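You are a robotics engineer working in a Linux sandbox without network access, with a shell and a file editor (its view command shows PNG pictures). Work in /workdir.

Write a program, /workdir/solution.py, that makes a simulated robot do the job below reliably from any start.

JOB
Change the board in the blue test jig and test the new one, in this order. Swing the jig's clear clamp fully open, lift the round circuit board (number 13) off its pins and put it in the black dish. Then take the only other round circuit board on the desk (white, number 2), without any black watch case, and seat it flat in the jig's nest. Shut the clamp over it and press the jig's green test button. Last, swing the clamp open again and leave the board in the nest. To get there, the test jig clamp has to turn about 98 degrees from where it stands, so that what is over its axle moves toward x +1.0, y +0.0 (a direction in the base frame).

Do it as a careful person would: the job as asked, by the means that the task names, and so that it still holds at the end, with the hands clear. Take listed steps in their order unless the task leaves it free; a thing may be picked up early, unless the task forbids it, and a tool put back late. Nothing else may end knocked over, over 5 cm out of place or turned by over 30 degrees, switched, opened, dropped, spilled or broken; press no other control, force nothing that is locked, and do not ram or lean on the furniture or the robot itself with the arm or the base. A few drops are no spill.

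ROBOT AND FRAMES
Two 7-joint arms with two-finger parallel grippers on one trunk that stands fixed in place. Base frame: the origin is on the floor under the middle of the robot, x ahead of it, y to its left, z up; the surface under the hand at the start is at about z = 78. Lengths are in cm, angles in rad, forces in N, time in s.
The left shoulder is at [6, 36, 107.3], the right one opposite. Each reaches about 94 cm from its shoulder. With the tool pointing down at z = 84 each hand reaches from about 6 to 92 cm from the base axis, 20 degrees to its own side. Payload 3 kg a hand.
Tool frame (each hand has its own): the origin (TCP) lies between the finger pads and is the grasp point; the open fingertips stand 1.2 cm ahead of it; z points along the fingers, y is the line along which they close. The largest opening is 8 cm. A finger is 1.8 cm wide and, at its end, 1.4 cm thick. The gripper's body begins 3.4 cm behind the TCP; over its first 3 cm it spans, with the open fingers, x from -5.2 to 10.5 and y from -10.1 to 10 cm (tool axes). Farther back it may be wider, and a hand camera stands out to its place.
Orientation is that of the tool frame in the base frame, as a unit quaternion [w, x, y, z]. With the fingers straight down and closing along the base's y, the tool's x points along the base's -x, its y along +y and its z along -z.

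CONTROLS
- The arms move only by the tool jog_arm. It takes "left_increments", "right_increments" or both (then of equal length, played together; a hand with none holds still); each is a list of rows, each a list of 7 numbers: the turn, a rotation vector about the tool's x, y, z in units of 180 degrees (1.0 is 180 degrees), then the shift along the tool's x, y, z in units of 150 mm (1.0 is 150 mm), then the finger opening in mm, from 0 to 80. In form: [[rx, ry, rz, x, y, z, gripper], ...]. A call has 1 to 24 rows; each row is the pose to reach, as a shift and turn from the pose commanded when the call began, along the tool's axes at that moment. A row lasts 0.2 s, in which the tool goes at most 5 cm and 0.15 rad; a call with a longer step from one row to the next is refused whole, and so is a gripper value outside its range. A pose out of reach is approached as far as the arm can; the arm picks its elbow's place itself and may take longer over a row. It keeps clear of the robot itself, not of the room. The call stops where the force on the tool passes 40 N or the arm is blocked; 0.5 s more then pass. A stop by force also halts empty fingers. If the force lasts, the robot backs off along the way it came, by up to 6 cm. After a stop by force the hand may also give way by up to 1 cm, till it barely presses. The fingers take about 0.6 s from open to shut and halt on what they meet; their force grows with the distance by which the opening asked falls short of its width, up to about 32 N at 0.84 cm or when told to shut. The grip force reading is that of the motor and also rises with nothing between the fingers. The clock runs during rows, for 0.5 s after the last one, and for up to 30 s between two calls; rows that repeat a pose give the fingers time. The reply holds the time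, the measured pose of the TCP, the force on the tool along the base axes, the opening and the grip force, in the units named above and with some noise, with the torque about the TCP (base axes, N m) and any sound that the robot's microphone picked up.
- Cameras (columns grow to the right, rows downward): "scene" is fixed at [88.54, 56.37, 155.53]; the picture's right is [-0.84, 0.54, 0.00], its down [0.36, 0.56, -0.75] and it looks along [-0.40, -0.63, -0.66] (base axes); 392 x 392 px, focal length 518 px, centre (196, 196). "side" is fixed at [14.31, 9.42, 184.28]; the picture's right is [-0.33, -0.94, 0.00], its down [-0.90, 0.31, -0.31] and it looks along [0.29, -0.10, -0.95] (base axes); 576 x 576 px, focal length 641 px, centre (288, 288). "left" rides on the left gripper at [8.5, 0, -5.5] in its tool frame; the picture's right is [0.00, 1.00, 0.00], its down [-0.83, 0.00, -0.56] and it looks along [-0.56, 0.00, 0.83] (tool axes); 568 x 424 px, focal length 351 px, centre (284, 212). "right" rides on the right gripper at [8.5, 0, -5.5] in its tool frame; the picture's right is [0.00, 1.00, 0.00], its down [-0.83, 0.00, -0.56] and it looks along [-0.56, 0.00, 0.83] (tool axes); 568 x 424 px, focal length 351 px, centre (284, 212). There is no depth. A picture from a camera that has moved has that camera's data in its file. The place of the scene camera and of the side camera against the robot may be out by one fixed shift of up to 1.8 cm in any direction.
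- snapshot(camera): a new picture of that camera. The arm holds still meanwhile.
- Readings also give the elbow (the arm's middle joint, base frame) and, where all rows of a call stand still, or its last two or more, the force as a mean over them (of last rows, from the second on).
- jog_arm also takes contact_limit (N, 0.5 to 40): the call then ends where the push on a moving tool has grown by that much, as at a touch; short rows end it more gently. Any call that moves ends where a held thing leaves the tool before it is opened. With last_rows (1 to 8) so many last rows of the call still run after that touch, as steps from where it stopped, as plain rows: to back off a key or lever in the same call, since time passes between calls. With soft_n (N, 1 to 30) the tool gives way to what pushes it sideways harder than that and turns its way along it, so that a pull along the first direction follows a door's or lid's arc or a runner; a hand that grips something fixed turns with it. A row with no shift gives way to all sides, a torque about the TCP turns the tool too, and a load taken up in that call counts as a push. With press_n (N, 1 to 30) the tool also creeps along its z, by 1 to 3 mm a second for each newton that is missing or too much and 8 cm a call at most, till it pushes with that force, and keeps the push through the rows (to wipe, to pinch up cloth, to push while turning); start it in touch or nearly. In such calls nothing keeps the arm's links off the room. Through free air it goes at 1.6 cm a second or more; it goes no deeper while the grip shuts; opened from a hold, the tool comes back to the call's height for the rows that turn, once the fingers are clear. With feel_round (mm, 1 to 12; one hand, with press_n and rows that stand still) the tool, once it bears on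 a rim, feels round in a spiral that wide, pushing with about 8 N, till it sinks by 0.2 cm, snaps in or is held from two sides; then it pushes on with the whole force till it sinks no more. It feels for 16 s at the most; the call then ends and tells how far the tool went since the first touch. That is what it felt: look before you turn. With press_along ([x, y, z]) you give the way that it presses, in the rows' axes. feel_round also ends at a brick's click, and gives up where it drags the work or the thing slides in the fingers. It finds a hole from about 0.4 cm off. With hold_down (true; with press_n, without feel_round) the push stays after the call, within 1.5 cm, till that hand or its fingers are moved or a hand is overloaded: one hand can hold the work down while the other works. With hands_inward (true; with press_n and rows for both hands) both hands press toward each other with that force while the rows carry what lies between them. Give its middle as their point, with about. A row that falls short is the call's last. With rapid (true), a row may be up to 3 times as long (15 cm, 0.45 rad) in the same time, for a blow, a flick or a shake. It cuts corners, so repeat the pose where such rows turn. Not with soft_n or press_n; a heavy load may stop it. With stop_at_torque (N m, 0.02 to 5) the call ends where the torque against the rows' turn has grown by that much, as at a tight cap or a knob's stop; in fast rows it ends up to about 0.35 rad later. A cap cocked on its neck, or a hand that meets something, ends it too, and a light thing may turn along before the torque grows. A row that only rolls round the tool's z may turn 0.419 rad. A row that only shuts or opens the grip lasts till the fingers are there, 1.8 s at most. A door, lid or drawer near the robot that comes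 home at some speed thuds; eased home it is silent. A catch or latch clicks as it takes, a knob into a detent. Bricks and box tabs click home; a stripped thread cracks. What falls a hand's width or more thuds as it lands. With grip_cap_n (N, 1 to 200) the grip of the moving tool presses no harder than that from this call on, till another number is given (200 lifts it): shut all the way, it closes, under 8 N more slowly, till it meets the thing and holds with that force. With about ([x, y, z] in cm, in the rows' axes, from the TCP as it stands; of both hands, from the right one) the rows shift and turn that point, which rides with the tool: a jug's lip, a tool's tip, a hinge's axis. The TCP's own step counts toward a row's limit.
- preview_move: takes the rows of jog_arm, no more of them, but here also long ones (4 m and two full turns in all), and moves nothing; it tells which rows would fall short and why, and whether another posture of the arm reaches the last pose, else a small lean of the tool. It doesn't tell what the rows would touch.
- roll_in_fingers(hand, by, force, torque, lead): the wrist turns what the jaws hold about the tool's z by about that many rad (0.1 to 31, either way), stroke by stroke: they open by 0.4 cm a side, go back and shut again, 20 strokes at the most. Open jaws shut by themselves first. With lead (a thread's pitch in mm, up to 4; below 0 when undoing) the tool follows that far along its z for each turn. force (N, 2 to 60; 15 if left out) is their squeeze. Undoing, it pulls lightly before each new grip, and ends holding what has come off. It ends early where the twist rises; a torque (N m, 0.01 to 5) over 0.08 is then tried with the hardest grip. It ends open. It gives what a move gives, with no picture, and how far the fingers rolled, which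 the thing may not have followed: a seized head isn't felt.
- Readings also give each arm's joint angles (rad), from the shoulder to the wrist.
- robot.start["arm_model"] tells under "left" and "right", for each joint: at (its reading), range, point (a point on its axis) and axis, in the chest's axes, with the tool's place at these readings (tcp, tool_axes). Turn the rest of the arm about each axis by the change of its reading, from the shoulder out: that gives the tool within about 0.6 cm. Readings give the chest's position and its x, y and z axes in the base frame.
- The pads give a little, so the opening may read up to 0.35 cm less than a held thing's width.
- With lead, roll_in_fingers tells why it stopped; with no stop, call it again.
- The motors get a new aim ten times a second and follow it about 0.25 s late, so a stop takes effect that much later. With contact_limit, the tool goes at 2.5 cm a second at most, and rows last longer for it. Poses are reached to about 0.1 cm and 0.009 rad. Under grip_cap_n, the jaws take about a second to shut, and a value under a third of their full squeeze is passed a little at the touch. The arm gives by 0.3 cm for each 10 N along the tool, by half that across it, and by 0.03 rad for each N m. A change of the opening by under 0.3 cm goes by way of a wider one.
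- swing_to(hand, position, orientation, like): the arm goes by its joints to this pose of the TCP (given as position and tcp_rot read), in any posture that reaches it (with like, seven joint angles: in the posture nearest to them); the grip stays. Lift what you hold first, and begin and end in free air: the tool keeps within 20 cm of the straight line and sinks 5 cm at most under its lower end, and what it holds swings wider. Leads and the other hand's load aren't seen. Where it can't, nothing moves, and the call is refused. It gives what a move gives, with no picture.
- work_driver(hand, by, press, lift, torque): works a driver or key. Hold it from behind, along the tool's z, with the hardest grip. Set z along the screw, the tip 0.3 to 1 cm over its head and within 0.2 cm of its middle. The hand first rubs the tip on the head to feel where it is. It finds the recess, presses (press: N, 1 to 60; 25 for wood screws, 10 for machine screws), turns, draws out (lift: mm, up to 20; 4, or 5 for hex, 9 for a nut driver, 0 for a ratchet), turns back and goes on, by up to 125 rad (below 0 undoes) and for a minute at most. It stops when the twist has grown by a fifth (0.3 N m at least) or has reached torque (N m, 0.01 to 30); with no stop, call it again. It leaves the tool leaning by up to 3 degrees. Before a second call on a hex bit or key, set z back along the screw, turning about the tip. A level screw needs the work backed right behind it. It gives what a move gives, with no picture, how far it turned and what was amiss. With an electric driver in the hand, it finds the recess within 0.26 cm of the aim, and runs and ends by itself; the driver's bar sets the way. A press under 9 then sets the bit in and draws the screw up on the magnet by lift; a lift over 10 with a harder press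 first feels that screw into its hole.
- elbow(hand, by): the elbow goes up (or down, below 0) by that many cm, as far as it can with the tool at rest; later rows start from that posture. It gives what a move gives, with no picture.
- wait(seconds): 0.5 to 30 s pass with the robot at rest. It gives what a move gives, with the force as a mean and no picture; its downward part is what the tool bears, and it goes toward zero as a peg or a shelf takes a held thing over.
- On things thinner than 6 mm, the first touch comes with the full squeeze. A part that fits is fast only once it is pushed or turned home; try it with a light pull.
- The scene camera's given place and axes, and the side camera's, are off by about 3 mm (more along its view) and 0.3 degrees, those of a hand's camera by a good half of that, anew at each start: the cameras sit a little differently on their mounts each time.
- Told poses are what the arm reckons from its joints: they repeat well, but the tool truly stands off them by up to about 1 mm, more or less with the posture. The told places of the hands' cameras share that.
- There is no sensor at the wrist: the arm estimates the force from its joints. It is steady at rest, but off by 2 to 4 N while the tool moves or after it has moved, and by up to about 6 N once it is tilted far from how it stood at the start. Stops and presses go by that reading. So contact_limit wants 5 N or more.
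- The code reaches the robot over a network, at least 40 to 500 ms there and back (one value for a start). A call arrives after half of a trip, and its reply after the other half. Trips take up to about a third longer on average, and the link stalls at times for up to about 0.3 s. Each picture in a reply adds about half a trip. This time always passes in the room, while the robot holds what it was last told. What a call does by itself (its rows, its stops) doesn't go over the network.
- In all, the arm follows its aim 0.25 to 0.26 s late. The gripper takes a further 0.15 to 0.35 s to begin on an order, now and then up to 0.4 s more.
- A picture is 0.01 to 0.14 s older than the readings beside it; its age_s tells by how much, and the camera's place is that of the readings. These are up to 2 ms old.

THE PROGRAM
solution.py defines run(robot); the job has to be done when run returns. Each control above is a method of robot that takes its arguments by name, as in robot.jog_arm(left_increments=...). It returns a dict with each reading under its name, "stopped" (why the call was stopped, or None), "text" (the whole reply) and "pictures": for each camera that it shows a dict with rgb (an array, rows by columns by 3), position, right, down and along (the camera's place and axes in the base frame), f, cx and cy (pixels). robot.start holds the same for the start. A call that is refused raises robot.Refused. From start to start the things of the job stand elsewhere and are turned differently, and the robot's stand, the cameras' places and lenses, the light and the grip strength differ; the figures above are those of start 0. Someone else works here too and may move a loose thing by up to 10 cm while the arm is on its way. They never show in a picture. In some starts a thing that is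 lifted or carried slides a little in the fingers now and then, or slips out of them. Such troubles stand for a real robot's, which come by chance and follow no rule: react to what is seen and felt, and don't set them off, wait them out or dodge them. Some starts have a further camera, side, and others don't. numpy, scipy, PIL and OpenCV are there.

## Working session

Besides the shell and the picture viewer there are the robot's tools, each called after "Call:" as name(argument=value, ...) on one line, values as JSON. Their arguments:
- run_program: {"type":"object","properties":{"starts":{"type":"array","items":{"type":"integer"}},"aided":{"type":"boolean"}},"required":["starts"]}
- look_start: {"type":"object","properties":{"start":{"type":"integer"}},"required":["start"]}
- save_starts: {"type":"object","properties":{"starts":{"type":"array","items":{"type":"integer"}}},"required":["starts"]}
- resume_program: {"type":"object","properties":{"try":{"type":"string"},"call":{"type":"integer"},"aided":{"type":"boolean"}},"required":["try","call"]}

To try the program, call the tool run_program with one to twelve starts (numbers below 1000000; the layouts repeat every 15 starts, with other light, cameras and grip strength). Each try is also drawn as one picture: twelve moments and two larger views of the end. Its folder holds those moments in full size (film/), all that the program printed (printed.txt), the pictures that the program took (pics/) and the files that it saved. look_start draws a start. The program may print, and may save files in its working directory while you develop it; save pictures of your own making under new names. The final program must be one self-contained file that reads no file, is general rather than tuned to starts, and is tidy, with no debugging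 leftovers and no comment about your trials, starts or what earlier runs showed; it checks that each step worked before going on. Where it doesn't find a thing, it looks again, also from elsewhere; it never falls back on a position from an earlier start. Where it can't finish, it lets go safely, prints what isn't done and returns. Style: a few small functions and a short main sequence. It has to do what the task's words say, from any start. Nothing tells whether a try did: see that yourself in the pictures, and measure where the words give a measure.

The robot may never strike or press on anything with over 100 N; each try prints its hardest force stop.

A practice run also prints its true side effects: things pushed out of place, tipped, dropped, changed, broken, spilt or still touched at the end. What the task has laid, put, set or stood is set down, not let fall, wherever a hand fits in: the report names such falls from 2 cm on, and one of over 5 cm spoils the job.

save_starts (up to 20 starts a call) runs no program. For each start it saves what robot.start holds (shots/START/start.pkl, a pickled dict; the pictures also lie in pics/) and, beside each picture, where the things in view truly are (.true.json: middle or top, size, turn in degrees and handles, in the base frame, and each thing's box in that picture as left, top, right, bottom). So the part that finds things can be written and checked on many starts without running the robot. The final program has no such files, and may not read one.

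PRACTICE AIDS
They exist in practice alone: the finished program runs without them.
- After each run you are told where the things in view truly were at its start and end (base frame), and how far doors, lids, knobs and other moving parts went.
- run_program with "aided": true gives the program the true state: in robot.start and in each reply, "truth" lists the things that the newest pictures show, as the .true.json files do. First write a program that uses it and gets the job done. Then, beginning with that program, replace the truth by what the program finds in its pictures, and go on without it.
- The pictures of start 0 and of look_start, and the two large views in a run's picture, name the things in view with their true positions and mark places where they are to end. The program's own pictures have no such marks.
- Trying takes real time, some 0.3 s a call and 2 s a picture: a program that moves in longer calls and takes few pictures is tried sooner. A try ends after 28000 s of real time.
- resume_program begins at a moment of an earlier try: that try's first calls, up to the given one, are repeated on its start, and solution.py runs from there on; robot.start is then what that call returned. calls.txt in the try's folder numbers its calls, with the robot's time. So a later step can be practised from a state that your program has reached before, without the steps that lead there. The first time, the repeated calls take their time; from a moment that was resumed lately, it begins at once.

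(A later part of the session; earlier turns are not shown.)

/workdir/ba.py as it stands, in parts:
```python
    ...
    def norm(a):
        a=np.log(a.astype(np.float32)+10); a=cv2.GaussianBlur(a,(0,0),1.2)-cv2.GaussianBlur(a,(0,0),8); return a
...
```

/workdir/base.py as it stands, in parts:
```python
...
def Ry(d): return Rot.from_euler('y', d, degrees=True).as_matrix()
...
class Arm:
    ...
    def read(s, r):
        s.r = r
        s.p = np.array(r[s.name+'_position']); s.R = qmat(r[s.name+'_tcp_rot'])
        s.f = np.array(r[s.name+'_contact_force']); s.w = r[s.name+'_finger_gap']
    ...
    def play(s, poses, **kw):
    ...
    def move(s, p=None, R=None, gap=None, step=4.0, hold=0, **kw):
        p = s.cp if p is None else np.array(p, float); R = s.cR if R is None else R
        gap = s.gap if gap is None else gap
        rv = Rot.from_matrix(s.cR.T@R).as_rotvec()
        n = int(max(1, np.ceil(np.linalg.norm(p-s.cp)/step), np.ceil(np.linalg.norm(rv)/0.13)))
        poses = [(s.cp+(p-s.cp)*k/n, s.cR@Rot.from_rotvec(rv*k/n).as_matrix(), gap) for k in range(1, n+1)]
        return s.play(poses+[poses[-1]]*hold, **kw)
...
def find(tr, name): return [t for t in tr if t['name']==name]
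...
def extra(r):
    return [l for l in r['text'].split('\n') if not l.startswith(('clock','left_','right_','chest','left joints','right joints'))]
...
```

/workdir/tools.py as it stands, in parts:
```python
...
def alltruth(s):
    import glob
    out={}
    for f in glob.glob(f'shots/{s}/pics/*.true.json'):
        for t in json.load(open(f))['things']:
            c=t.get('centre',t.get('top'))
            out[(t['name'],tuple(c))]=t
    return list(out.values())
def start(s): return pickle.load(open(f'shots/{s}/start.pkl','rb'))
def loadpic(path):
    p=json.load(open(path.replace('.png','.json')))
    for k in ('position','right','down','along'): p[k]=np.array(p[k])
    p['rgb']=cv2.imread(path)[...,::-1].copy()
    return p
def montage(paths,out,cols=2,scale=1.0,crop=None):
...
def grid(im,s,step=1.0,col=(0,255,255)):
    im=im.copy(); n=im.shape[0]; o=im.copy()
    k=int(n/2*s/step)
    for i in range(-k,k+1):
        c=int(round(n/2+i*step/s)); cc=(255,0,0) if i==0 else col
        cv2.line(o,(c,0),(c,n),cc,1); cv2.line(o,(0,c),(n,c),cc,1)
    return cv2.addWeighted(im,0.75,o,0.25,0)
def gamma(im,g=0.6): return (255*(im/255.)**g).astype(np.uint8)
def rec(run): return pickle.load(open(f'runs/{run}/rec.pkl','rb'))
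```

Call:
run_program(starts=[0], aided=true)

```text
start 0: the program ran to its end; ended at 132 s after 79 calls; force stops 1, the hardest at 40 N; side effects: board was dropped, not set down; picture: runs/010_start0/film.png
truly, at the start (base frame, cm): test jig clamp middle [66.7, 11.5, 83.7], turned to 0.0 degrees (shut 0.0, open 100.0); circuit board middle [66.7, 11.5, 82.5], turned -90.0 degrees; parts dish middle [30.3, -4.6, 79.2], turned 9.0 degrees; circuit board middle [74.6, -20.7, 79.5], turned -90.0 degrees; test jig nest top [66.7, 11.5, 82.0], turned -90.0 degrees; test jig test button middle [58.4, 8.5, 82.1], slid to -0.0 (shut 0.0, open 0.2); charger power switch middle [53.7, 39.9, 81.7], slid to 0.0 (shut 0.0, open 1.2); charger middle [56.5, 31.5, 79.7], turned -90.0 degrees; wristwatch middle [67.1, -20.2, 80.2], turned -90.0 degrees; test jig flash button middle [58.4, 12.9, 82.1], slid to -0.0 (shut 0.0, open 0.2); first part of the stud strap middle [68.2, -16.7, 79.6], turned to -0.3 degrees (shut -40.0, open 40.0); first part of the holed strap middle [69.4, -22.8, 79.6], turned to 0.3 degrees (shut -40.0, open 40.0); twin-tip probe middle [68.0, 34.9, 78.6], turned -90.0 degrees; second part of the stud strap middle [70.2, -15.5, 79.1], turned to -0.1 degrees (shut -40.0, open 40.0); second part of the holed strap middle [71.4, -21.8, 79.2], turned to 0.4 degrees (shut -40.0, open 40.0); third part of the holed strap middle [72.6, -19.7, 79.0], turned to 0.1 degrees (shut -40.0, open 40.0)
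truly, at the end (base frame, cm): test jig clamp middle [66.4, 11.7, 84.1], turned to 5.7 degrees (shut 0.0, open 100.0); circuit board middle [30.0, -4.7, 78.8], turned -91.0 degrees; parts dish middle [30.2, -4.7, 79.2], turned 8.0 degrees; circuit board middle [83.1, -3.5, 78.4], turned -76.0 degrees; test jig nest top [66.4, 11.7, 82.0], turned -89.0 degrees; test jig test button middle [58.1, 8.5, 82.1], slid to -0.0 (shut 0.0, open 0.2); test jig middle [61.2, 8.6, 80.9], turned -89.0 degrees; test jig flash button middle [58.0, 12.9, 82.1], slid to -0.0 (shut 0.0, open 0.2); test jig erase button middle [58.2, 4.1, 82.1], slid to -0.0 (shut 0.0, open 0.2); test jig power switch middle [54.2, 7.9, 82.7], slid to 1.2 (shut 0.0, open 1.2); rubber stamp middle [78.5, 12.5, 81.9], turned -90.0 degrees; label printer print button middle [85.5, 24.9, 83.6], slid to -0.0 (shut 0.0, open 0.2); charger middle [56.5, 31.5, 79.7], turned -90.0 degrees; pill pouch middle [76.5, -11.8, 78.0], its own corners [[72.1, -7.1, 78.0], [73.0, -17.1, 78.0], [81.0, -16.4, 78.0], [80.1, -6.4, 78.0]], 100% lying open; charger cord middle [90.5, 17.3, 78.6]; label printer power switch middle [85.0, 31.0, 84.2], slid to 0.0 (shut 0.0, open 1.2)
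truly, parts that move: test jig clamp turns from 0 (shut) to 100 (open) degrees: 0 at the start, 0 to 100 on the way, 5.7 at the end; test jig test button slides from 0 (shut) to 2 (open) mm: -0 at the start, -0 to -0 on the way, -0 at the end; charger power switch slides from 0 (shut) to 12 (open) mm: 0 at the start, 0 to 0 on the way, 0 at the end; test jig flash button slides from 0 (shut) to 2 (open) mm: -0 at the start, -0 to -0 on the way, -0 at the end; first part of the stud strap turns from -40 (shut) to 40 (open) degrees: -0.3 at the start, -0.3 to -0.1 on the way, -0.1 at the end; first part of the holed strap turns from -40 (shut) to 40 (open) degrees: 0.3 at the start, 0.3 to 0.8 on the way, 0.8 at the end; second part of the stud strap turns from -40 (shut) to 40 (open) degrees: -0.1 at the start, -0.1 to -0.1 on the way, -0.1 at the end; second part of the holed strap turns from -40 (shut) to 40 (open) degrees: 0.4 at the start, 0.4 to 1 on the way, 1 at the end
-0.4  1.3] w 2.81 gf 14.8 t 50.7 stop stopped in row 4 (left hand): the force on the tool changed by as much as was asked; the commanded pose now lies on the row's line, as far along as the tool got
tip z [29.75956559 -4.64796644 79.50904282]
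STOP stopped in row 1 (left hand): the force on the tool passed its limit at 40 N (the readings are from after the stop); the commanded pose is now the measured one
dishrel [([30.1, -4.8, 78.8], -91.0, 0), ([74.6, -20.7, 79.5], -90.0, 0)] 3.5 [-1.5  0.1  2.8] 52.0
newhover [([30.0, -4.7, 78.8], -91.0, 0), ([74.6, -20.7, 79.5], -90.0, 0)] 4.99 [ 1.2 -1.  -1. ] 66.8
newpre1 [([30.0, -4.7, 78.8], -91.0, 0), ([74.6, -20.7, 79.5], -90.0, 0)] 2.21 [ 0.9  0.3 -2.7] 71.9
STOP stopped in row 9 (right hand): the force on the tool changed by as much as was asked; the commanded pose now lies on the row's line, as far along as the tool got
down right p [ 74.67 -20.87  81.22] err [0. 0. 0.] f [ 1.5 -0.3  0. ] w 2.21 gf 0.1 t 75.5 stop stopped in row 9 (right hand): the force on the tool changed by as much as was asked; the commanded pose now lies on the row's line, as far along as the tool got
newpre [([30.0, -4.7, 78.8], -91.0, 0), ([74.7, -20.6, 79.5], -90.0, 0)] 2.21 [ 1.5 -0.3  0. ] 75.5
tip z [ 74.36160428 -20.49289019  79.80131037]
newgrip [([30.0, -4.7, 78.8], -91.0, 0), ([74.7, -20.7, 79.5], -92.0, 0)] 1.38 [-0.6 -1.3 -1.3] 78.6
newheld [([30.0, -4.7, 78.8], -91.0, 0), ([74.6, -20.7, 87.4], -92.0, 0)] 1.38 [ 2.9  1.2 -1.9] 82.0
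nest12 [([30.0, -4.7, 78.8], -91.0, 0), ([83.2, -3.9, 93.9], -76.0, 0)] 1.38 [ 0.8 -2.8 -4.6] 86.0
nest6 [([30.0, -4.7, 78.8], -91.0, 0), ([83.2, -3.7, 93.9], -76.0, 0)] 1.38 [ 0.1 -0.8 -1.3] 87.7
nest3 [([30.0, -4.7, 78.8], -91.0, 0), ([83.2, -3.7, 93.8], -76.0, 0)] 1.38 [-1.1  0.7 -2. ] 89.4
nest0.6 [([30.0, -4.7, 78.8], -91.0, 0), ([83.1, -3.5, 93.7], -76.0, 0)] 1.38 [ 0.  -0.3 -1. ] 93.3
down right p [83.17 -3.65 94.93] err [ 0.   -0.01  0.06] f [ 1.3 -0.6 -1.7] w 1.38 gf 15.4 t 96.0 stop None
nest0 [([30.0, -4.7, 78.8], -91.0, 0), ([83.1, -3.5, 93.2], -76.0, 0)] 1.38 [ 1.3 -0.6 -1.7] 96.0
released [([30.0, -4.7, 78.8], -91.0, 0), ([83.1, -3.5, 78.4], -76.0, 0)] 2.37 [ 0.6  1.1 -0.5] 98.9
after [([30.0, -4.7, 78.8], -91.0, 0), ([83.1, -3.5, 78.4], -76.0, 0)] 8.0 [ 0.6 -1.8 -1.8] 102.8
knob left p [72.97 11.58 89.65] err [-0.14  0.08 -0.11] f [-1.8  0.1 -1.6] w 1.56 gf 5.6 t 118.8 stop None
swung left p [64.07 11.77 85.86] err [-0.07  0.27  0.08] f [ 1.5  3.8 -1.5] w 1.56 gf 5.8 t 124.5 stop None
```

```bash
cd /workdir; head -12 runs/010_start0/printed.txt | cut -c1-260; python3 -c "
from tools import *
R=rec('010_start0')
print([(i,r['tag']) for i,r in enumerate(R)])
for r in R:
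    print(r['tag'],[(t['name'][9:],t.get('top',t.get('centre')),t.get('now')) for t in r['truth'] if t['name'] in('test jig nest','test jig clamp')]) if r['cam']=='left' else 0
montage([gamma(R[i]['pic']['rgb'],0.7) for i in (2,4,5,7,8,9,11,12,13,14,15,23)],'pics/m2.png',3,1.0)
"
```

```text
knob left p [64.18 11.58 85.89] err [0.02 0.08 0.06] f [-0.2  0.9 -1.8] w 1.56 gf 5.9 t 12.5 stop None
swung left p [73.09 11.58 90.04] err [-0.1   0.08  0.32] f [-8.8  3.4  5.7] w 1.59 gf 6.1 t 18.2 stop None
oldhover [([66.8, 11.5, 82.5], -90.0, 0), ([74.6, -20.7, 79.5], -90.0, 0)] 5.27 [-3.2 -0.4 -1.1] 27.6
oldpre [([66.8, 11.5, 82.5], -90.0, 0), ([74.6, -20.7, 79.5], -90.0, 0)] 4.07 [-0.6 -0.8  0.7] 34.4
oldgrip [([66.8, 11.4, 82.5], -90.0, 0), ([74.6, -20.7, 79.5], -90.0, 0)] 2.81 [-1.  -0.3  0.5] 37.6
oldheld [([66.8, 11.4, 88.5], -90.0, 0), ([74.6, -20.7, 79.5], -90.0, 0)] 2.81 [ 0.9  0.8 -1.9] 41.0
dish1 [([36.2, -4.6, 92.7], -90.0, 0), ([74.6, -20.7, 79.5], -90.0, 0)] 2.81 [-2.3  1.2 -0.6] 44.5
dish2 [([30.2, -4.7, 84.8], -90.0, 0), ([74.6, -20.7, 79.5], -90.0, 0)] 2.81 [-0.9 -0.7 -0.8] 46.9
STOP stopped in row 4 (left hand): the force on the tool changed by as much as was asked; the commanded pose now lies on the row's line, as far along as the tool got
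dish touch left p [30.24 -4.64 80.93] err [0. 0. 0.] f [-1.2 -0.4  1.3] w 2.81 gf 14.8 t 50.7 stop stopped in row 4 (left hand): the force on the tool changed by as much as was asked; the commanded pose now lies on the row's line, as far along as the tool got
tip z [29.75956559 -4.64796644 79.50904282]
STOP stopped in row 1 (left hand): the force on the tool passed its limit at 40 N (the readings are from after the stop); the commanded pose is now the measured one
[(0, 'closed'), (1, 'open'), (2, 'oldhover'), (3, 'oldpre'), (4, 'oldgrip'), (5, 'oldheld'), (6, 'dish1'), (7, 'dish2'), (8, 'dishrel'), (9, 'indish'), (10, 'board'), (11, 'newhover'), (12, 'newpre1'), (13, 'newpre'), (14, 'newgrip'), (15, 'newheld'), (16, 'nest12'), (17, 'nest6'), (18, 'nest3'), (19, 'nest0.6'), (20, 'nest0'), (21, 'released'), (22, 'after'), (23, 'seated'), (24, 'shut')]
closed [('clamp', [66.7, 11.5, 83.7], 0.0), ('nest', [66.7, 11.5, 82.0], None)]
open [('clamp', [71.1, 11.4, 87.1], 100.0), ('nest', [66.8, 11.5, 82.0], None)]
oldhover [('clamp', [71.1, 11.4, 87.1], 100.0), ('nest', [66.8, 11.5, 82.0], None)]
oldpre [('clamp', [71.1, 11.4, 87.1], 100.0), ('nest', [66.8, 11.5, 82.0], None)]
oldgrip [('clamp', [71.1, 11.4, 87.1], 100.0), ('nest', [66.8, 11.5, 82.0], None)]
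oldheld [('clamp', [71.1, 11.4, 87.1], 100.0), ('nest', [66.8, 11.5, 82.0], None)]
dish1 [('clamp', [71.1, 11.4, 87.1], 100.0), ('nest', [66.8, 11.5, 82.0], None)]
dish2 [('clamp', [71.1, 11.4, 87.1], 100.0), ('nest', [66.8, 11.5, 82.0], None)]
dishrel [('clamp', [71.1, 11.4, 87.1], 100.0), ('nest', [66.8, 11.5, 82.0], None)]
indish [('clamp', [71.1, 11.4, 87.1], 100.0), ('nest', [66.8, 11.5, 82.0], None)]
seated [('clamp', [71.1, 11.4, 87.1], 100.0), ('nest', [66.8, 11.5, 82.0], None)]
shut [('clamp', [66.4, 11.7, 84.1], 5.7), ('nest', [66.4, 11.7, 82.0], None)]
```

View /workdir/pics/m2.png

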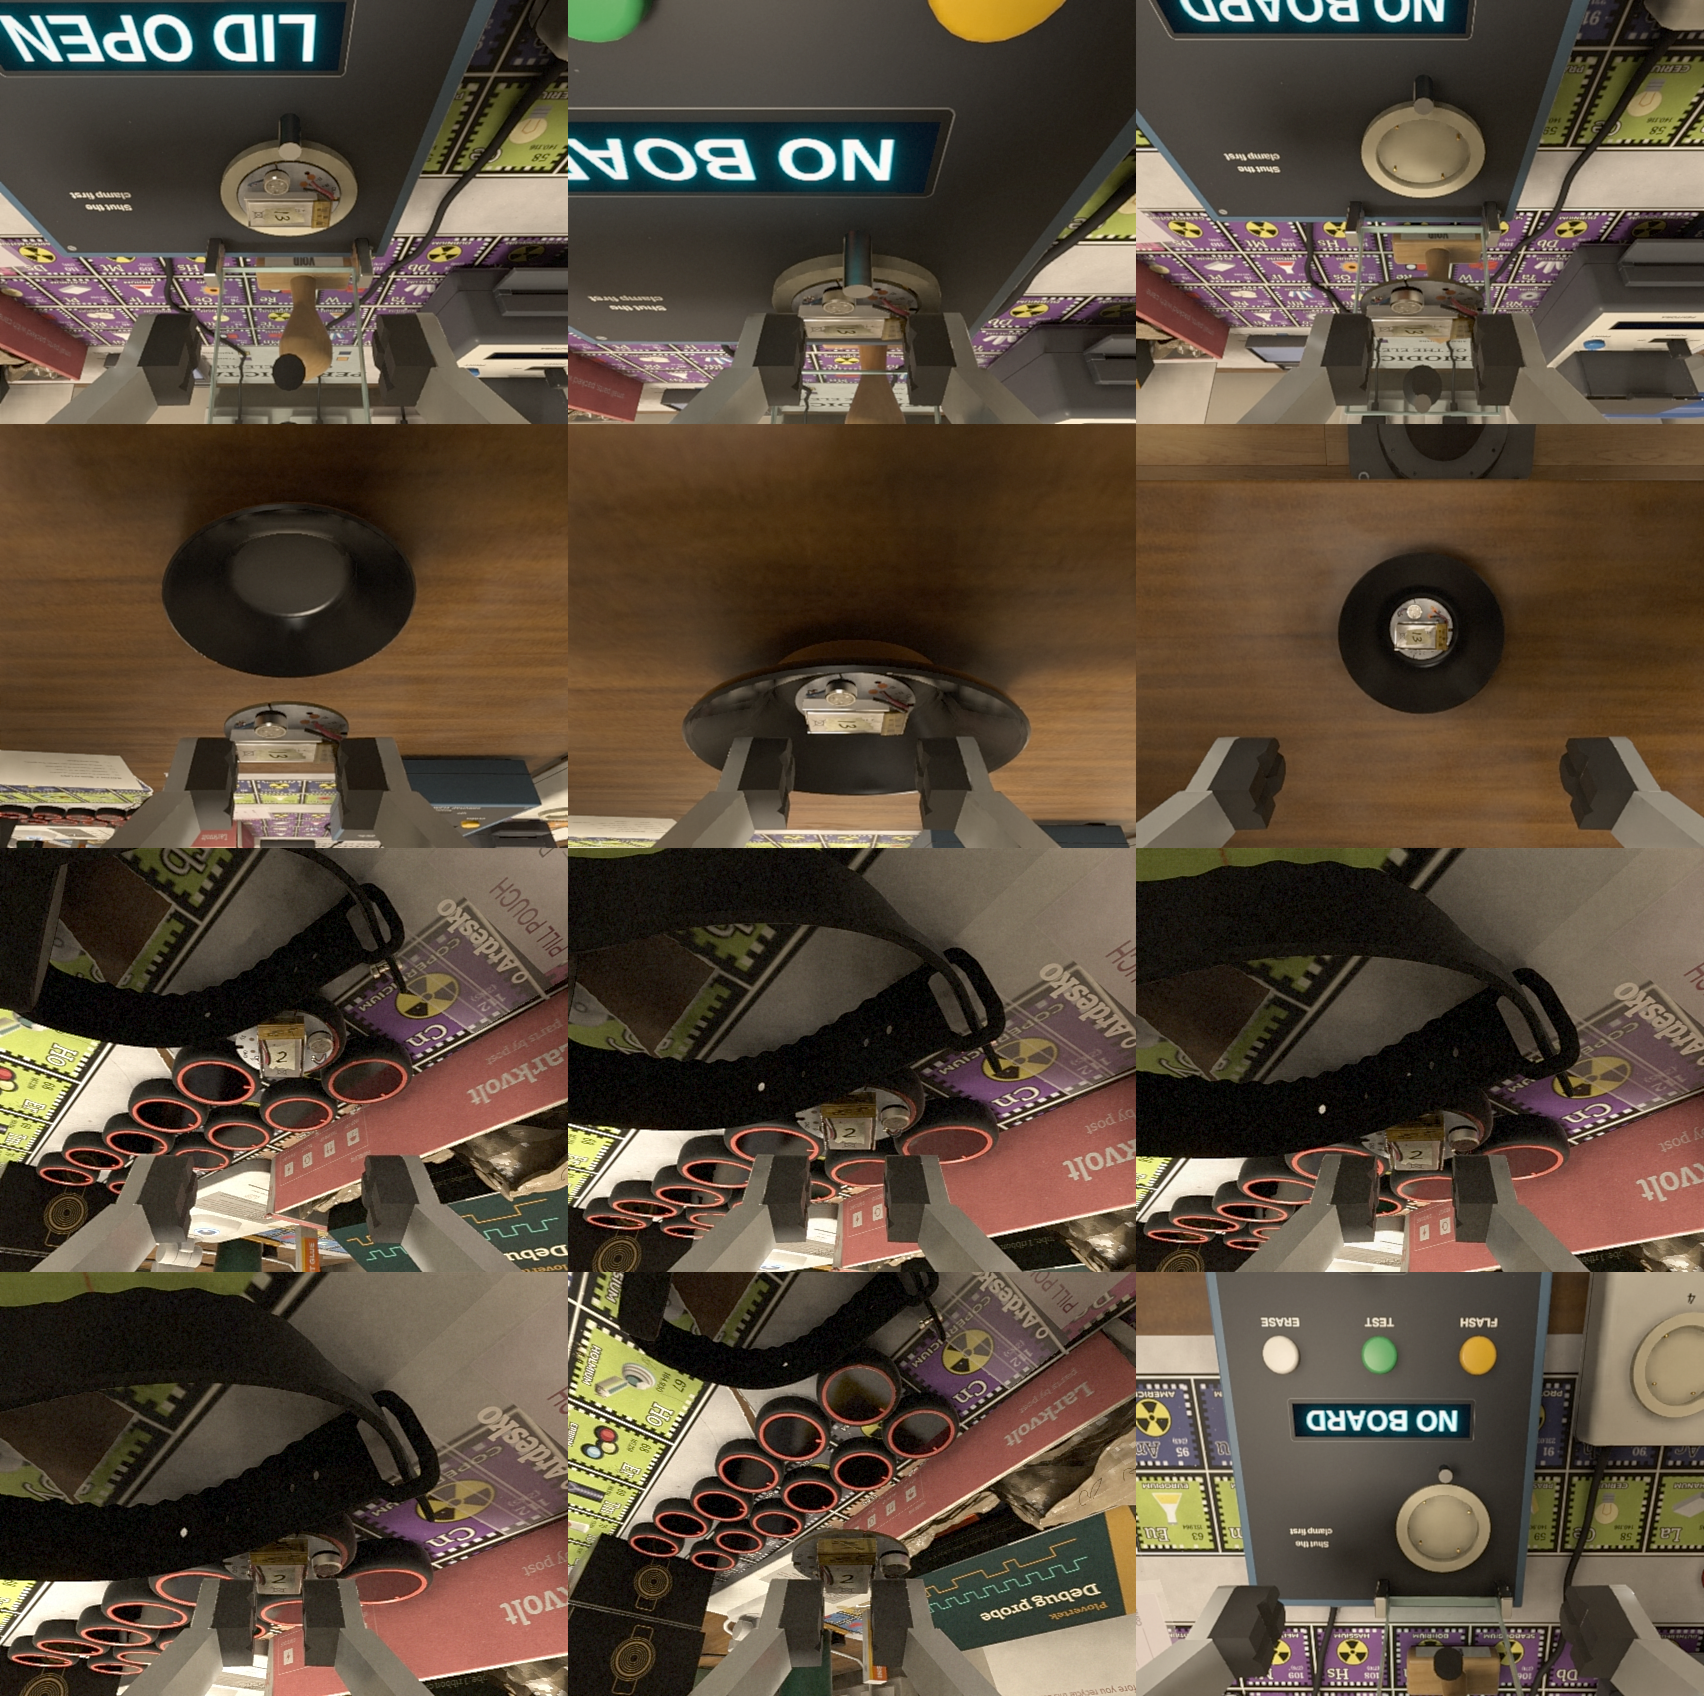

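```bash
mkdir -p /workdir/src; cd /workdir; cat > src/a_base.py <<'EOF'
"""Changes the circuit board in the test jig and tests the new one.

Lengths are in cm and angles in degrees, in the robot's base frame unless a comment names another.
"""
import cv2
import numpy as np
from scipy.spatial.transform import Rotation

UP = np.array([0.0, 0.0, 1.0])
DOWN = np.diag([-1.0, 1.0, -1.0])


def turn(axis, degrees):
    return Rotation.from_euler(axis, degrees, degrees=True).as_matrix()


def heading(degrees):
    return turn('z', degrees)[:, 0]


def wrap(degrees, period=360.0):
    return (degrees + period / 2) % period - period / 2


def circle(count, start=0.0, end=360.0):
    """Level unit vectors spread evenly over an arc."""
    angles = np.radians(start + (np.arange(count) + 0.5) * (end - start) / count)
    return np.stack([np.cos(angles), np.sin(angles), np.zeros(count)], axis=1)


def maximise(score, guess, spread, rounds=14, trials=160):
    """Cross-entropy search; score takes an array of parameter rows and gives one number for each."""
    rng = np.random.default_rng(0)
    best, spread = np.array(guess, float), np.array(spread, float)
    for _ in range(rounds):
        rows = best + spread * rng.uniform(-1, 1, (trials, len(best)))
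        rows[0] = best
        scores = score(rows)
        order = np.argsort(-scores)
        best = rows[order[0]]
        spread = np.maximum(0.45 * spread, np.minimum(0.9 * spread, 2 * rows[order[:8]].std(axis=0)))
    return best, scores[order[0]]


class View:
    """A picture and its camera; shift corrects the camera's place."""

    def __init__(self, picture, shift=np.zeros(3)):
        self.rgb = cv2.GaussianBlur(np.asarray(picture['rgb'], np.float32), (0, 0), 0.6)
        self.grey = self.rgb.mean(axis=2)
        self.axes = np.array([picture[name] for name in ('right', 'down', 'along')], float)
        self.axes /= np.linalg.norm(self.axes, axis=1, keepdims=True)
        self.origin = np.array(picture['position'], float) + shift @ self.axes
        self.focal = picture['f']
        self.middle = np.array([picture['cx'], picture['cy']]) - 0.5

    def pixels(self, points):
        local = (points - self.origin) @ self.axes.T
        return self.focal * local[..., :2] / np.maximum(local[..., 2:], 1e-3) + self.middle

    def sees(self, points, margin=0):
        uv = self.pixels(points)
        return np.all((uv >= margin) & (uv <= np.array(self.grey.shape[::-1]) - 1 - margin), axis=-1)

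    def on_level(self, uv, z):
        rays = np.concatenate([(uv - self.middle) / self.focal, np.ones_like(uv[..., :1])], axis=-1) @ self.axes
        return self.origin + rays * (z - self.origin[2]) / rays[..., 2:]

    def at_pixels(self, uv, image=None):
        image = self.grey if image is None else image
        flat = uv.reshape(-1, uv.shape[-2], 2).astype(np.float32)
        values = cv2.remap(image, flat, None, cv2.INTER_LINEAR, borderMode=cv2.BORDER_REPLICATE)
        return values.reshape(uv.shape[:-1] + image.shape[2:])

    def at(self, points, image=None):
        return self.at_pixels(self.pixels(points), image)

    def edge(self, inner, outer, image=None, reach=1.0):
        """Contrast across edges: how much brighter it is a pixel toward inner than a pixel toward outer."""
        a, b = self.pixels(inner), self.pixels(outer)
        step = reach * (a - b) / (np.linalg.norm(a - b, axis=-1, keepdims=True) + 1e-9)
        return self.at_pixels((a + b) / 2 + step, image) - self.at_pixels((a + b) / 2 - step, image)
EOF
cat > vt.py <<'EOF'
from tools import *
import glob
for f in sorted(glob.glob('src/[a-c]_*.py')): exec(open(f).read())
def show(view,pts=(),centre=None,half=60,scale=6,g=0.6):
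    im=gamma(np.clip(view.rgb,0,255),g)
    c=np.round(view.pixels(np.array(centre,float))).astype(int)
    M=np.array([[scale,0,(half-c[0])*scale],[0,scale,(half-c[1])*scale]],float)
    im=cv2.warpAffine(im,M,(2*half*scale,)*2,flags=cv2.INTER_CUBIC)
    for k,P in enumerate(pts):
        col=[(0,255,0),(255,0,255),(0,255,255),(255,255,0),(255,0,0)][k%5]
        for q in view.pixels(np.array(P,float).reshape(-1,3)):
            q=M@[q[0],q[1],1]; cv2.circle(im,(int(q[0]*8),int(q[1]*8)),10,col,-1,cv2.LINE_AA,3)
    return im
def topview(view,centre,half=3,s=0.012,yaw=0,g=0.6):
    n=int(2*half/s); u,v=np.meshgrid((np.arange(n)-n/2)*s,(np.arange(n)-n/2)*s)
    X=np.array(centre,float)+u[...,None]*heading(yaw)-v[...,None]*heading(yaw+90)
    uv=view.pixels(X).astype(np.float32)
    return gamma(np.clip(cv2.remap(view.rgb,uv,None,cv2.INTER_CUBIC),0,255),g)
EOF
cat > src/b_vision.py <<'EOF'


# ---------------------------------------------------------------- hand cameras

CAMERA_PLACE = np.array([8.5, 0.0, -5.5])
CAMERA_AXES = np.array([[0.0, 1.0, 0.0], [-0.8269, 0.0, -0.5623], [-0.5623, 0.0, 0.8269]])


def camera_shift(picture, opening):
    """How far a hand camera sits off its nominal mount, from the edges of the open fingers' dark pads."""
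    view = View(picture)
    share = np.linspace(0, 1, 16)[:, None]
    points, normals = [], []
    for side in (-1, 1):
        y = opening / 2
        for a, b, outward in (((0.88, y + 0.92, 0.9), (0.88, y + 0.932, -0.4), (0, 0.01, 0)),
                              ((0.65, y + 0.73, -0.639), (-0.65, y + 0.73, -0.639), (0, 0, -0.01))):
            points.append((np.array(a) * (1 - share) + np.array(b) * share) * [1, side, 1])
            normals.append(np.tile(np.array(outward) * [1, side, 1], (len(share), 1)))
    points = (np.vstack(points) - CAMERA_PLACE) @ CAMERA_AXES.T
    normals = np.vstack(normals) @ CAMERA_AXES.T

    def score(shifts):
        local = points - shifts[:, None]
        contrast = view.edge(view.origin + (local + normals) @ view.axes, view.origin + (local - normals) @ view.axes,
                             reach=reach)
        return np.sqrt(np.clip(contrast, 0, None)).mean(axis=1)

    reach = 2.5
    shift, _ = maximise(score, np.zeros(3), [0.4, 0.4, 0.6], rounds=5, trials=3000)
    reach = 1.0
    return maximise(score, shift, [0.08, 0.08, 0.2])[0]
EOF
cat > t1.py <<'EOF'
from vt import *
import time
BA=pickle.load(open('ba.pkl','rb'))
np.set_printoptions(precision=3,suppress=True)
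for s in (0,1,3,9):
  for cam in ('left','right'):
    t=time.time()
    S=np.array([camera_shift(r['pic'],r['w']) for r in rec(f'009_start{s}') if r['cam']==cam and r['w']>7.9])
    print(s,cam,S.mean(0),S.std(0),camera_shift(start(s)['pictures'][cam],8.0),BA[f'009_start{s}',cam,'cam',True][:3],(time.time()-t)/len(S))
EOF
python3 t1.py
```

```text
0 left [-0.073 -0.006  0.37 ] [0.002 0.004 0.002] [-0.072 -0.006  0.371] [ 0.01  -0.012  0.431] 0.14674267768859864
0 right [ 0.137  0.026 -0.119] [0.001 0.001 0.002] [ 0.136  0.027 -0.119] [ 0.147  0.056 -0.127] 0.14086268164894797
1 left [-0.169 -0.073  0.285] [0.001 0.002 0.001] [-0.17  -0.078  0.277] [-0.194 -0.082  0.272] 0.14463999271392822
1 right [-0.155  0.007 -0.13 ] [0.002 0.002 0.003] [-0.157  0.002 -0.14 ] [-0.157  0.008 -0.14 ] 0.14538437669927423
3 left [-0.075  0.015  0.036] [0.001 0.002 0.003] [-0.075  0.011  0.03 ] [-0.069 -0.043  0.054] 0.14800283908843995
3 right [ 0.014 -0.001  0.335] [0.001 0.002 0.003] [ 0.015 -0.004  0.33 ] [0.012 0.03  0.35 ] 0.15310062061656604
9 left [-0.091 -0.151  0.036] [0.001 0.002 0.004] [-0.09  -0.15   0.037] [-0.102 -0.142  0.022] 0.1619011402130127
9 right [-0.024 -0.029 -0.043] [0.002 0.004 0.003] [-0.019 -0.022 -0.048] [-0.055 -0.023 -0.08 ] 0.1599647565321489
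```

```bash
cd /workdir; cat > t2.py <<'EOF'
from vt import *
np.set_printoptions(precision=3,suppress=True)
s=1
R=[r for r in rec(f'009_start{s}') if r['cam']=='right']
sh=camera_shift(start(s)['pictures']['right'],8.0)
B=np.array([t['centre'] for t in alltruth(s) if t['name']=='circuit board' and t['centre'][2]<81][0])
V=[View(r['pic'],sh) for r in R[:12]]
ims=[grid(topview(v,[B[0],B[1],79.3],2.5,0.0125,130),0.0125,0.5) for v in V]
montage(ims,'pics/m.png',4)
EOF
python3 t2.py
```

```text
(no output)
```

View /workdir/pics/m.png

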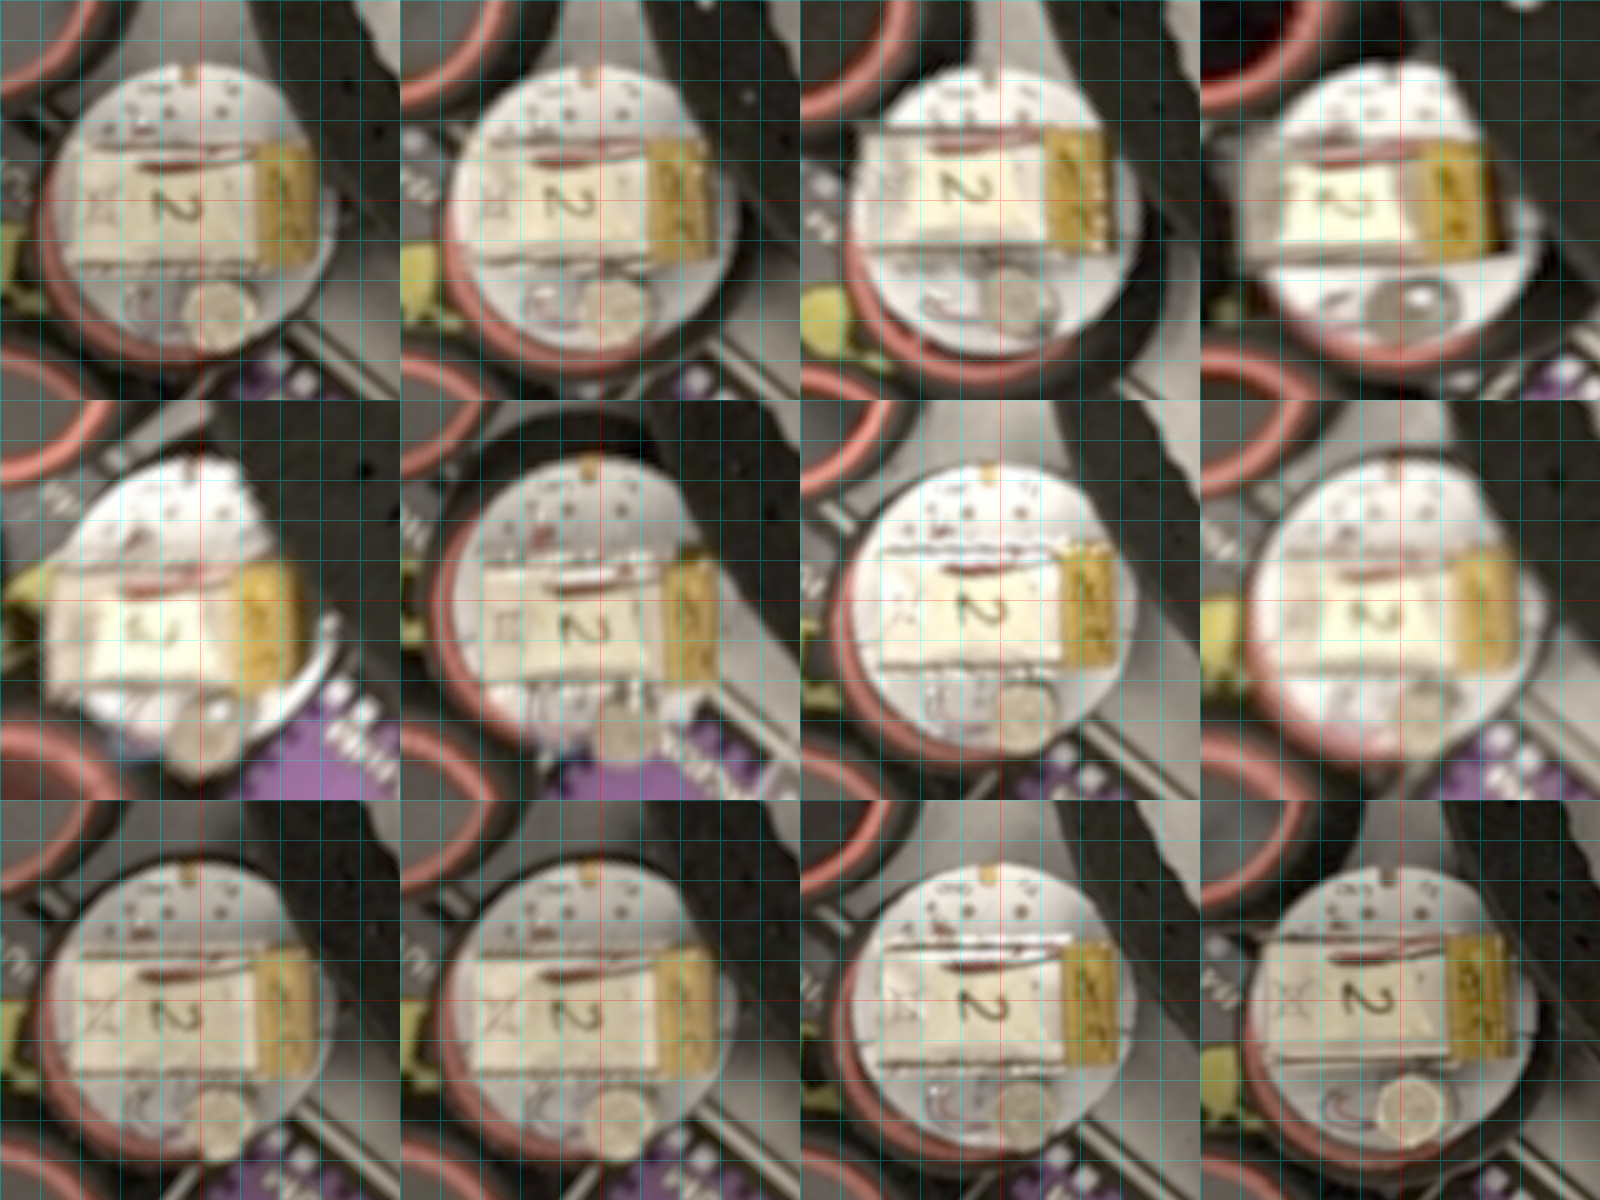

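```bash
cd /workdir; cat > t2.py <<'EOF'
from vt import *
np.set_printoptions(precision=3,suppress=True)
s=0
R=rec('010_start0')
sh={c:camera_shift(start(s)['pictures'][c],8.0) for c in ('left','right')}
ims=[]
for i in (12,13,14,15,3,4,5,20):
    r=R[i]; v=View(r['pic'],sh[r['cam']])
    w=r['w']/2
    tip=[r['p']+r['R']@np.array([x,sg*y,z]) for sg in (-1,1) for x,y,z in [(0.9,w,1.2),(0.9,w+1.4,1.2),(0.9,w,0),(-0.9,w,1.2),(0.9,w,0.9)]]
    b=[t['centre'] for t in r['truth'] if t['name']=='circuit board']
    b=np.array(min(b,key=lambda c:np.linalg.norm(c-r['p'])))
    ims.append(show(v,[tip,b-[0,0,0.2]+1.75*circle(60)],r['p']+r['R']@[0.9,0,1.2],half=90,scale=3,g=0.5)[60:-120])
montage(ims,'pics/m.png',3)
EOF
python3 t2.py
```

```text
(no output)
```

View /workdir/pics/m.png

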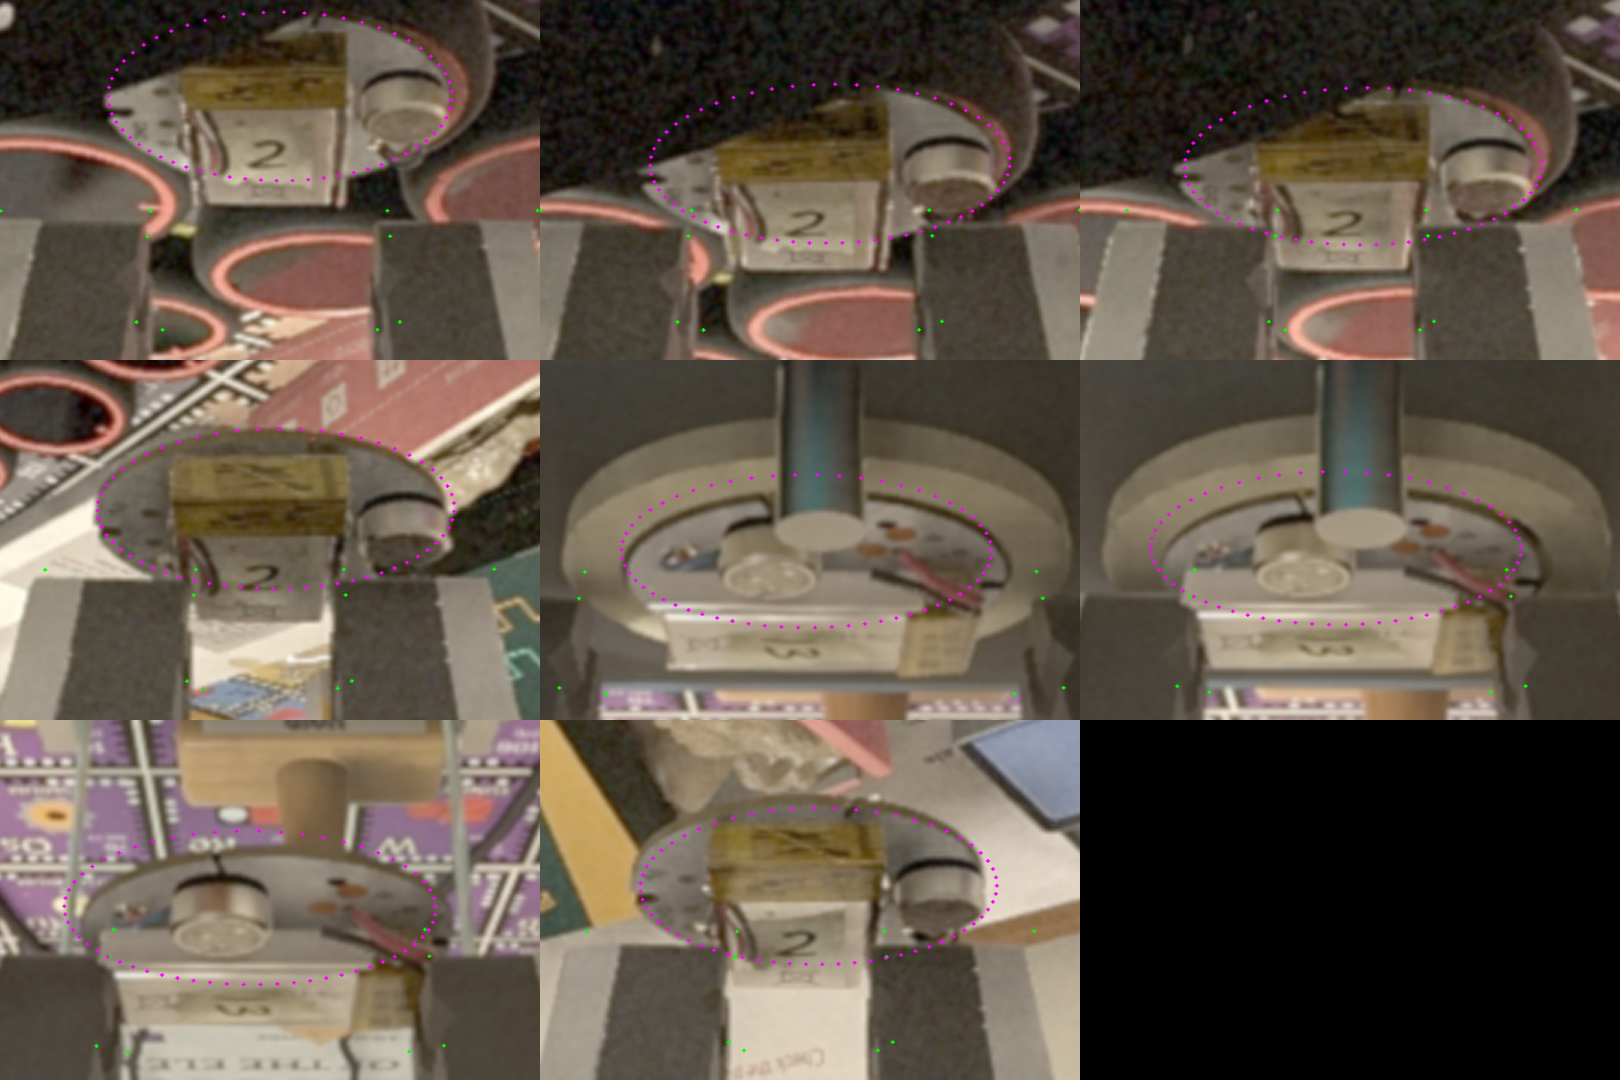

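```bash
cd /workdir; tail -32 runs/010_start0/calls.txt | cut -c1-150; python3 -c "
from tools import *
import glob
R=rec('010_start0')
print(sorted(glob.glob('runs/003_start0/pics/*.png'))[:20])
montage([gamma(R[i]['pic']['rgb'],0.6)[150:424,200:480] for i in (0,1,23,24)],'pics/m2.png',4,1.6)
"
```

```text
48 80.5 s jog_arm
49 82.0 s jog_arm
50 82.4 s snapshot
51 83.8 s jog_arm
52 86.0 s jog_arm
53 86.4 s snapshot
54 87.7 s jog_arm
55 88.1 s snapshot
56 89.4 s jog_arm
57 89.8 s snapshot
58 91.1 s jog_arm
59 92.2 s jog_arm
60 93.3 s jog_arm
61 93.7 s snapshot
62 96.0 s jog_arm
63 96.4 s snapshot
64 98.9 s jog_arm
65 99.3 s snapshot
66 100.8 s jog_arm
67 102.8 s jog_arm
68 103.2 s snapshot
69 107.6 s jog_arm
70 111.3 s jog_arm
71 111.7 s snapshot
72 113.6 s jog_arm
73 115.7 s jog_arm
74 118.8 s jog_arm
75 124.5 s jog_arm
76 127.5 s jog_arm
77 128.8 s jog_arm
78 131.5 s jog_arm
79 131.8 s snapshot
['runs/003_start0/pics/000_left.png', 'runs/003_start0/pics/000_right.png', 'runs/003_start0/pics/000_scene.png', 'runs/003_start0/pics/000_side.png', 'runs/003_start0/pics/002_left.png', 'runs/003_start0/pics/004_left.png', 'runs/003_start0/pics/007_left.png', 'runs/003_start0/pics/011_left.png', 'runs/003_start0/pics/015_right.png', 'runs/003_start0/pics/017_right.png', 'runs/003_start0/pics/020_right.png']
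```

View /workdir/pics/m2.png

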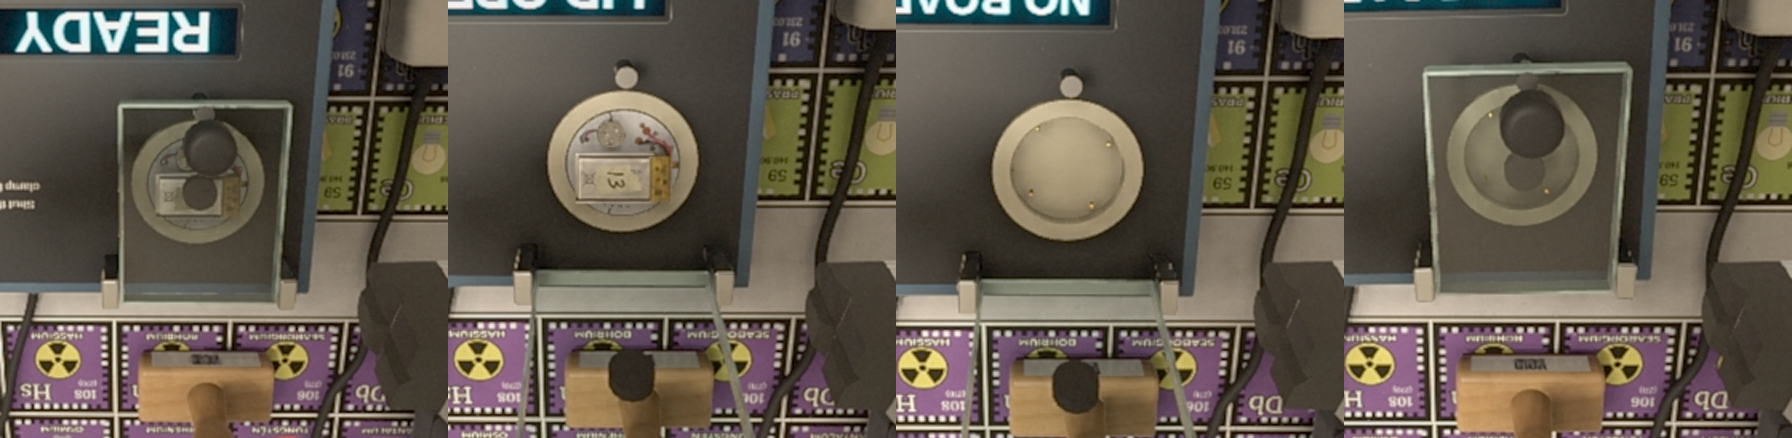

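```bash
cd /workdir; cat > e1.py <<'EOF'
def run(robot):
    L, Rr = Arm(robot,'left'), Arm(robot,'right')
    def st(tag):
        T=L.r['truth']; c=find(T,'test jig clamp')[0]
        print(tag,c['now'],c['pivot'],c['handles'][0],'tcp',L.p,'f',L.f,L.w,L.r['left_grasp_force'],extra(L.r)[:2])
    def swing(a0,a1,cap,depth,k):
        P=np.array(find(L.r['truth'],'test jig clamp')[0]['pivot']); K=np.array([-6,0,1.7])
        def pose(a):
            R=Ry(-15+k*a)@DOWN
            return P+Ry(a)@K-R[:,2]*depth, R
        p,R=pose(a0)
        L.move(p+[0,0,4],R,gap=30,hold=1)
        L.move(p,R,step=1,hold=2); st('at')
        L.move(gap=0,hold=2,grip_cap_n=cap); st('knob')
        A=np.linspace(a0,a1,25)[1:]
        for i in range(0,24,6):
            L.play([pose(a)+(0,) for a in A[i:i+6]]); st('a%.0f'%A[i+5])
        L.move(gap=30,hold=4); st('rel')
        L.move(L.cp+[0,0,4]); st('up')
    L.move(hold=0)
    swing(100,0,8,0.55,0.25)
    swing(4,100,3,0.2,0.25)
    swing(100,0,3,0.2,0.25)
    swing(3,100,3,0.2,0.0)
    swing(100,0,3,0.2,0.0)
EOF
cat base.py e1.py > solution.py
```

```text
(no output)
```

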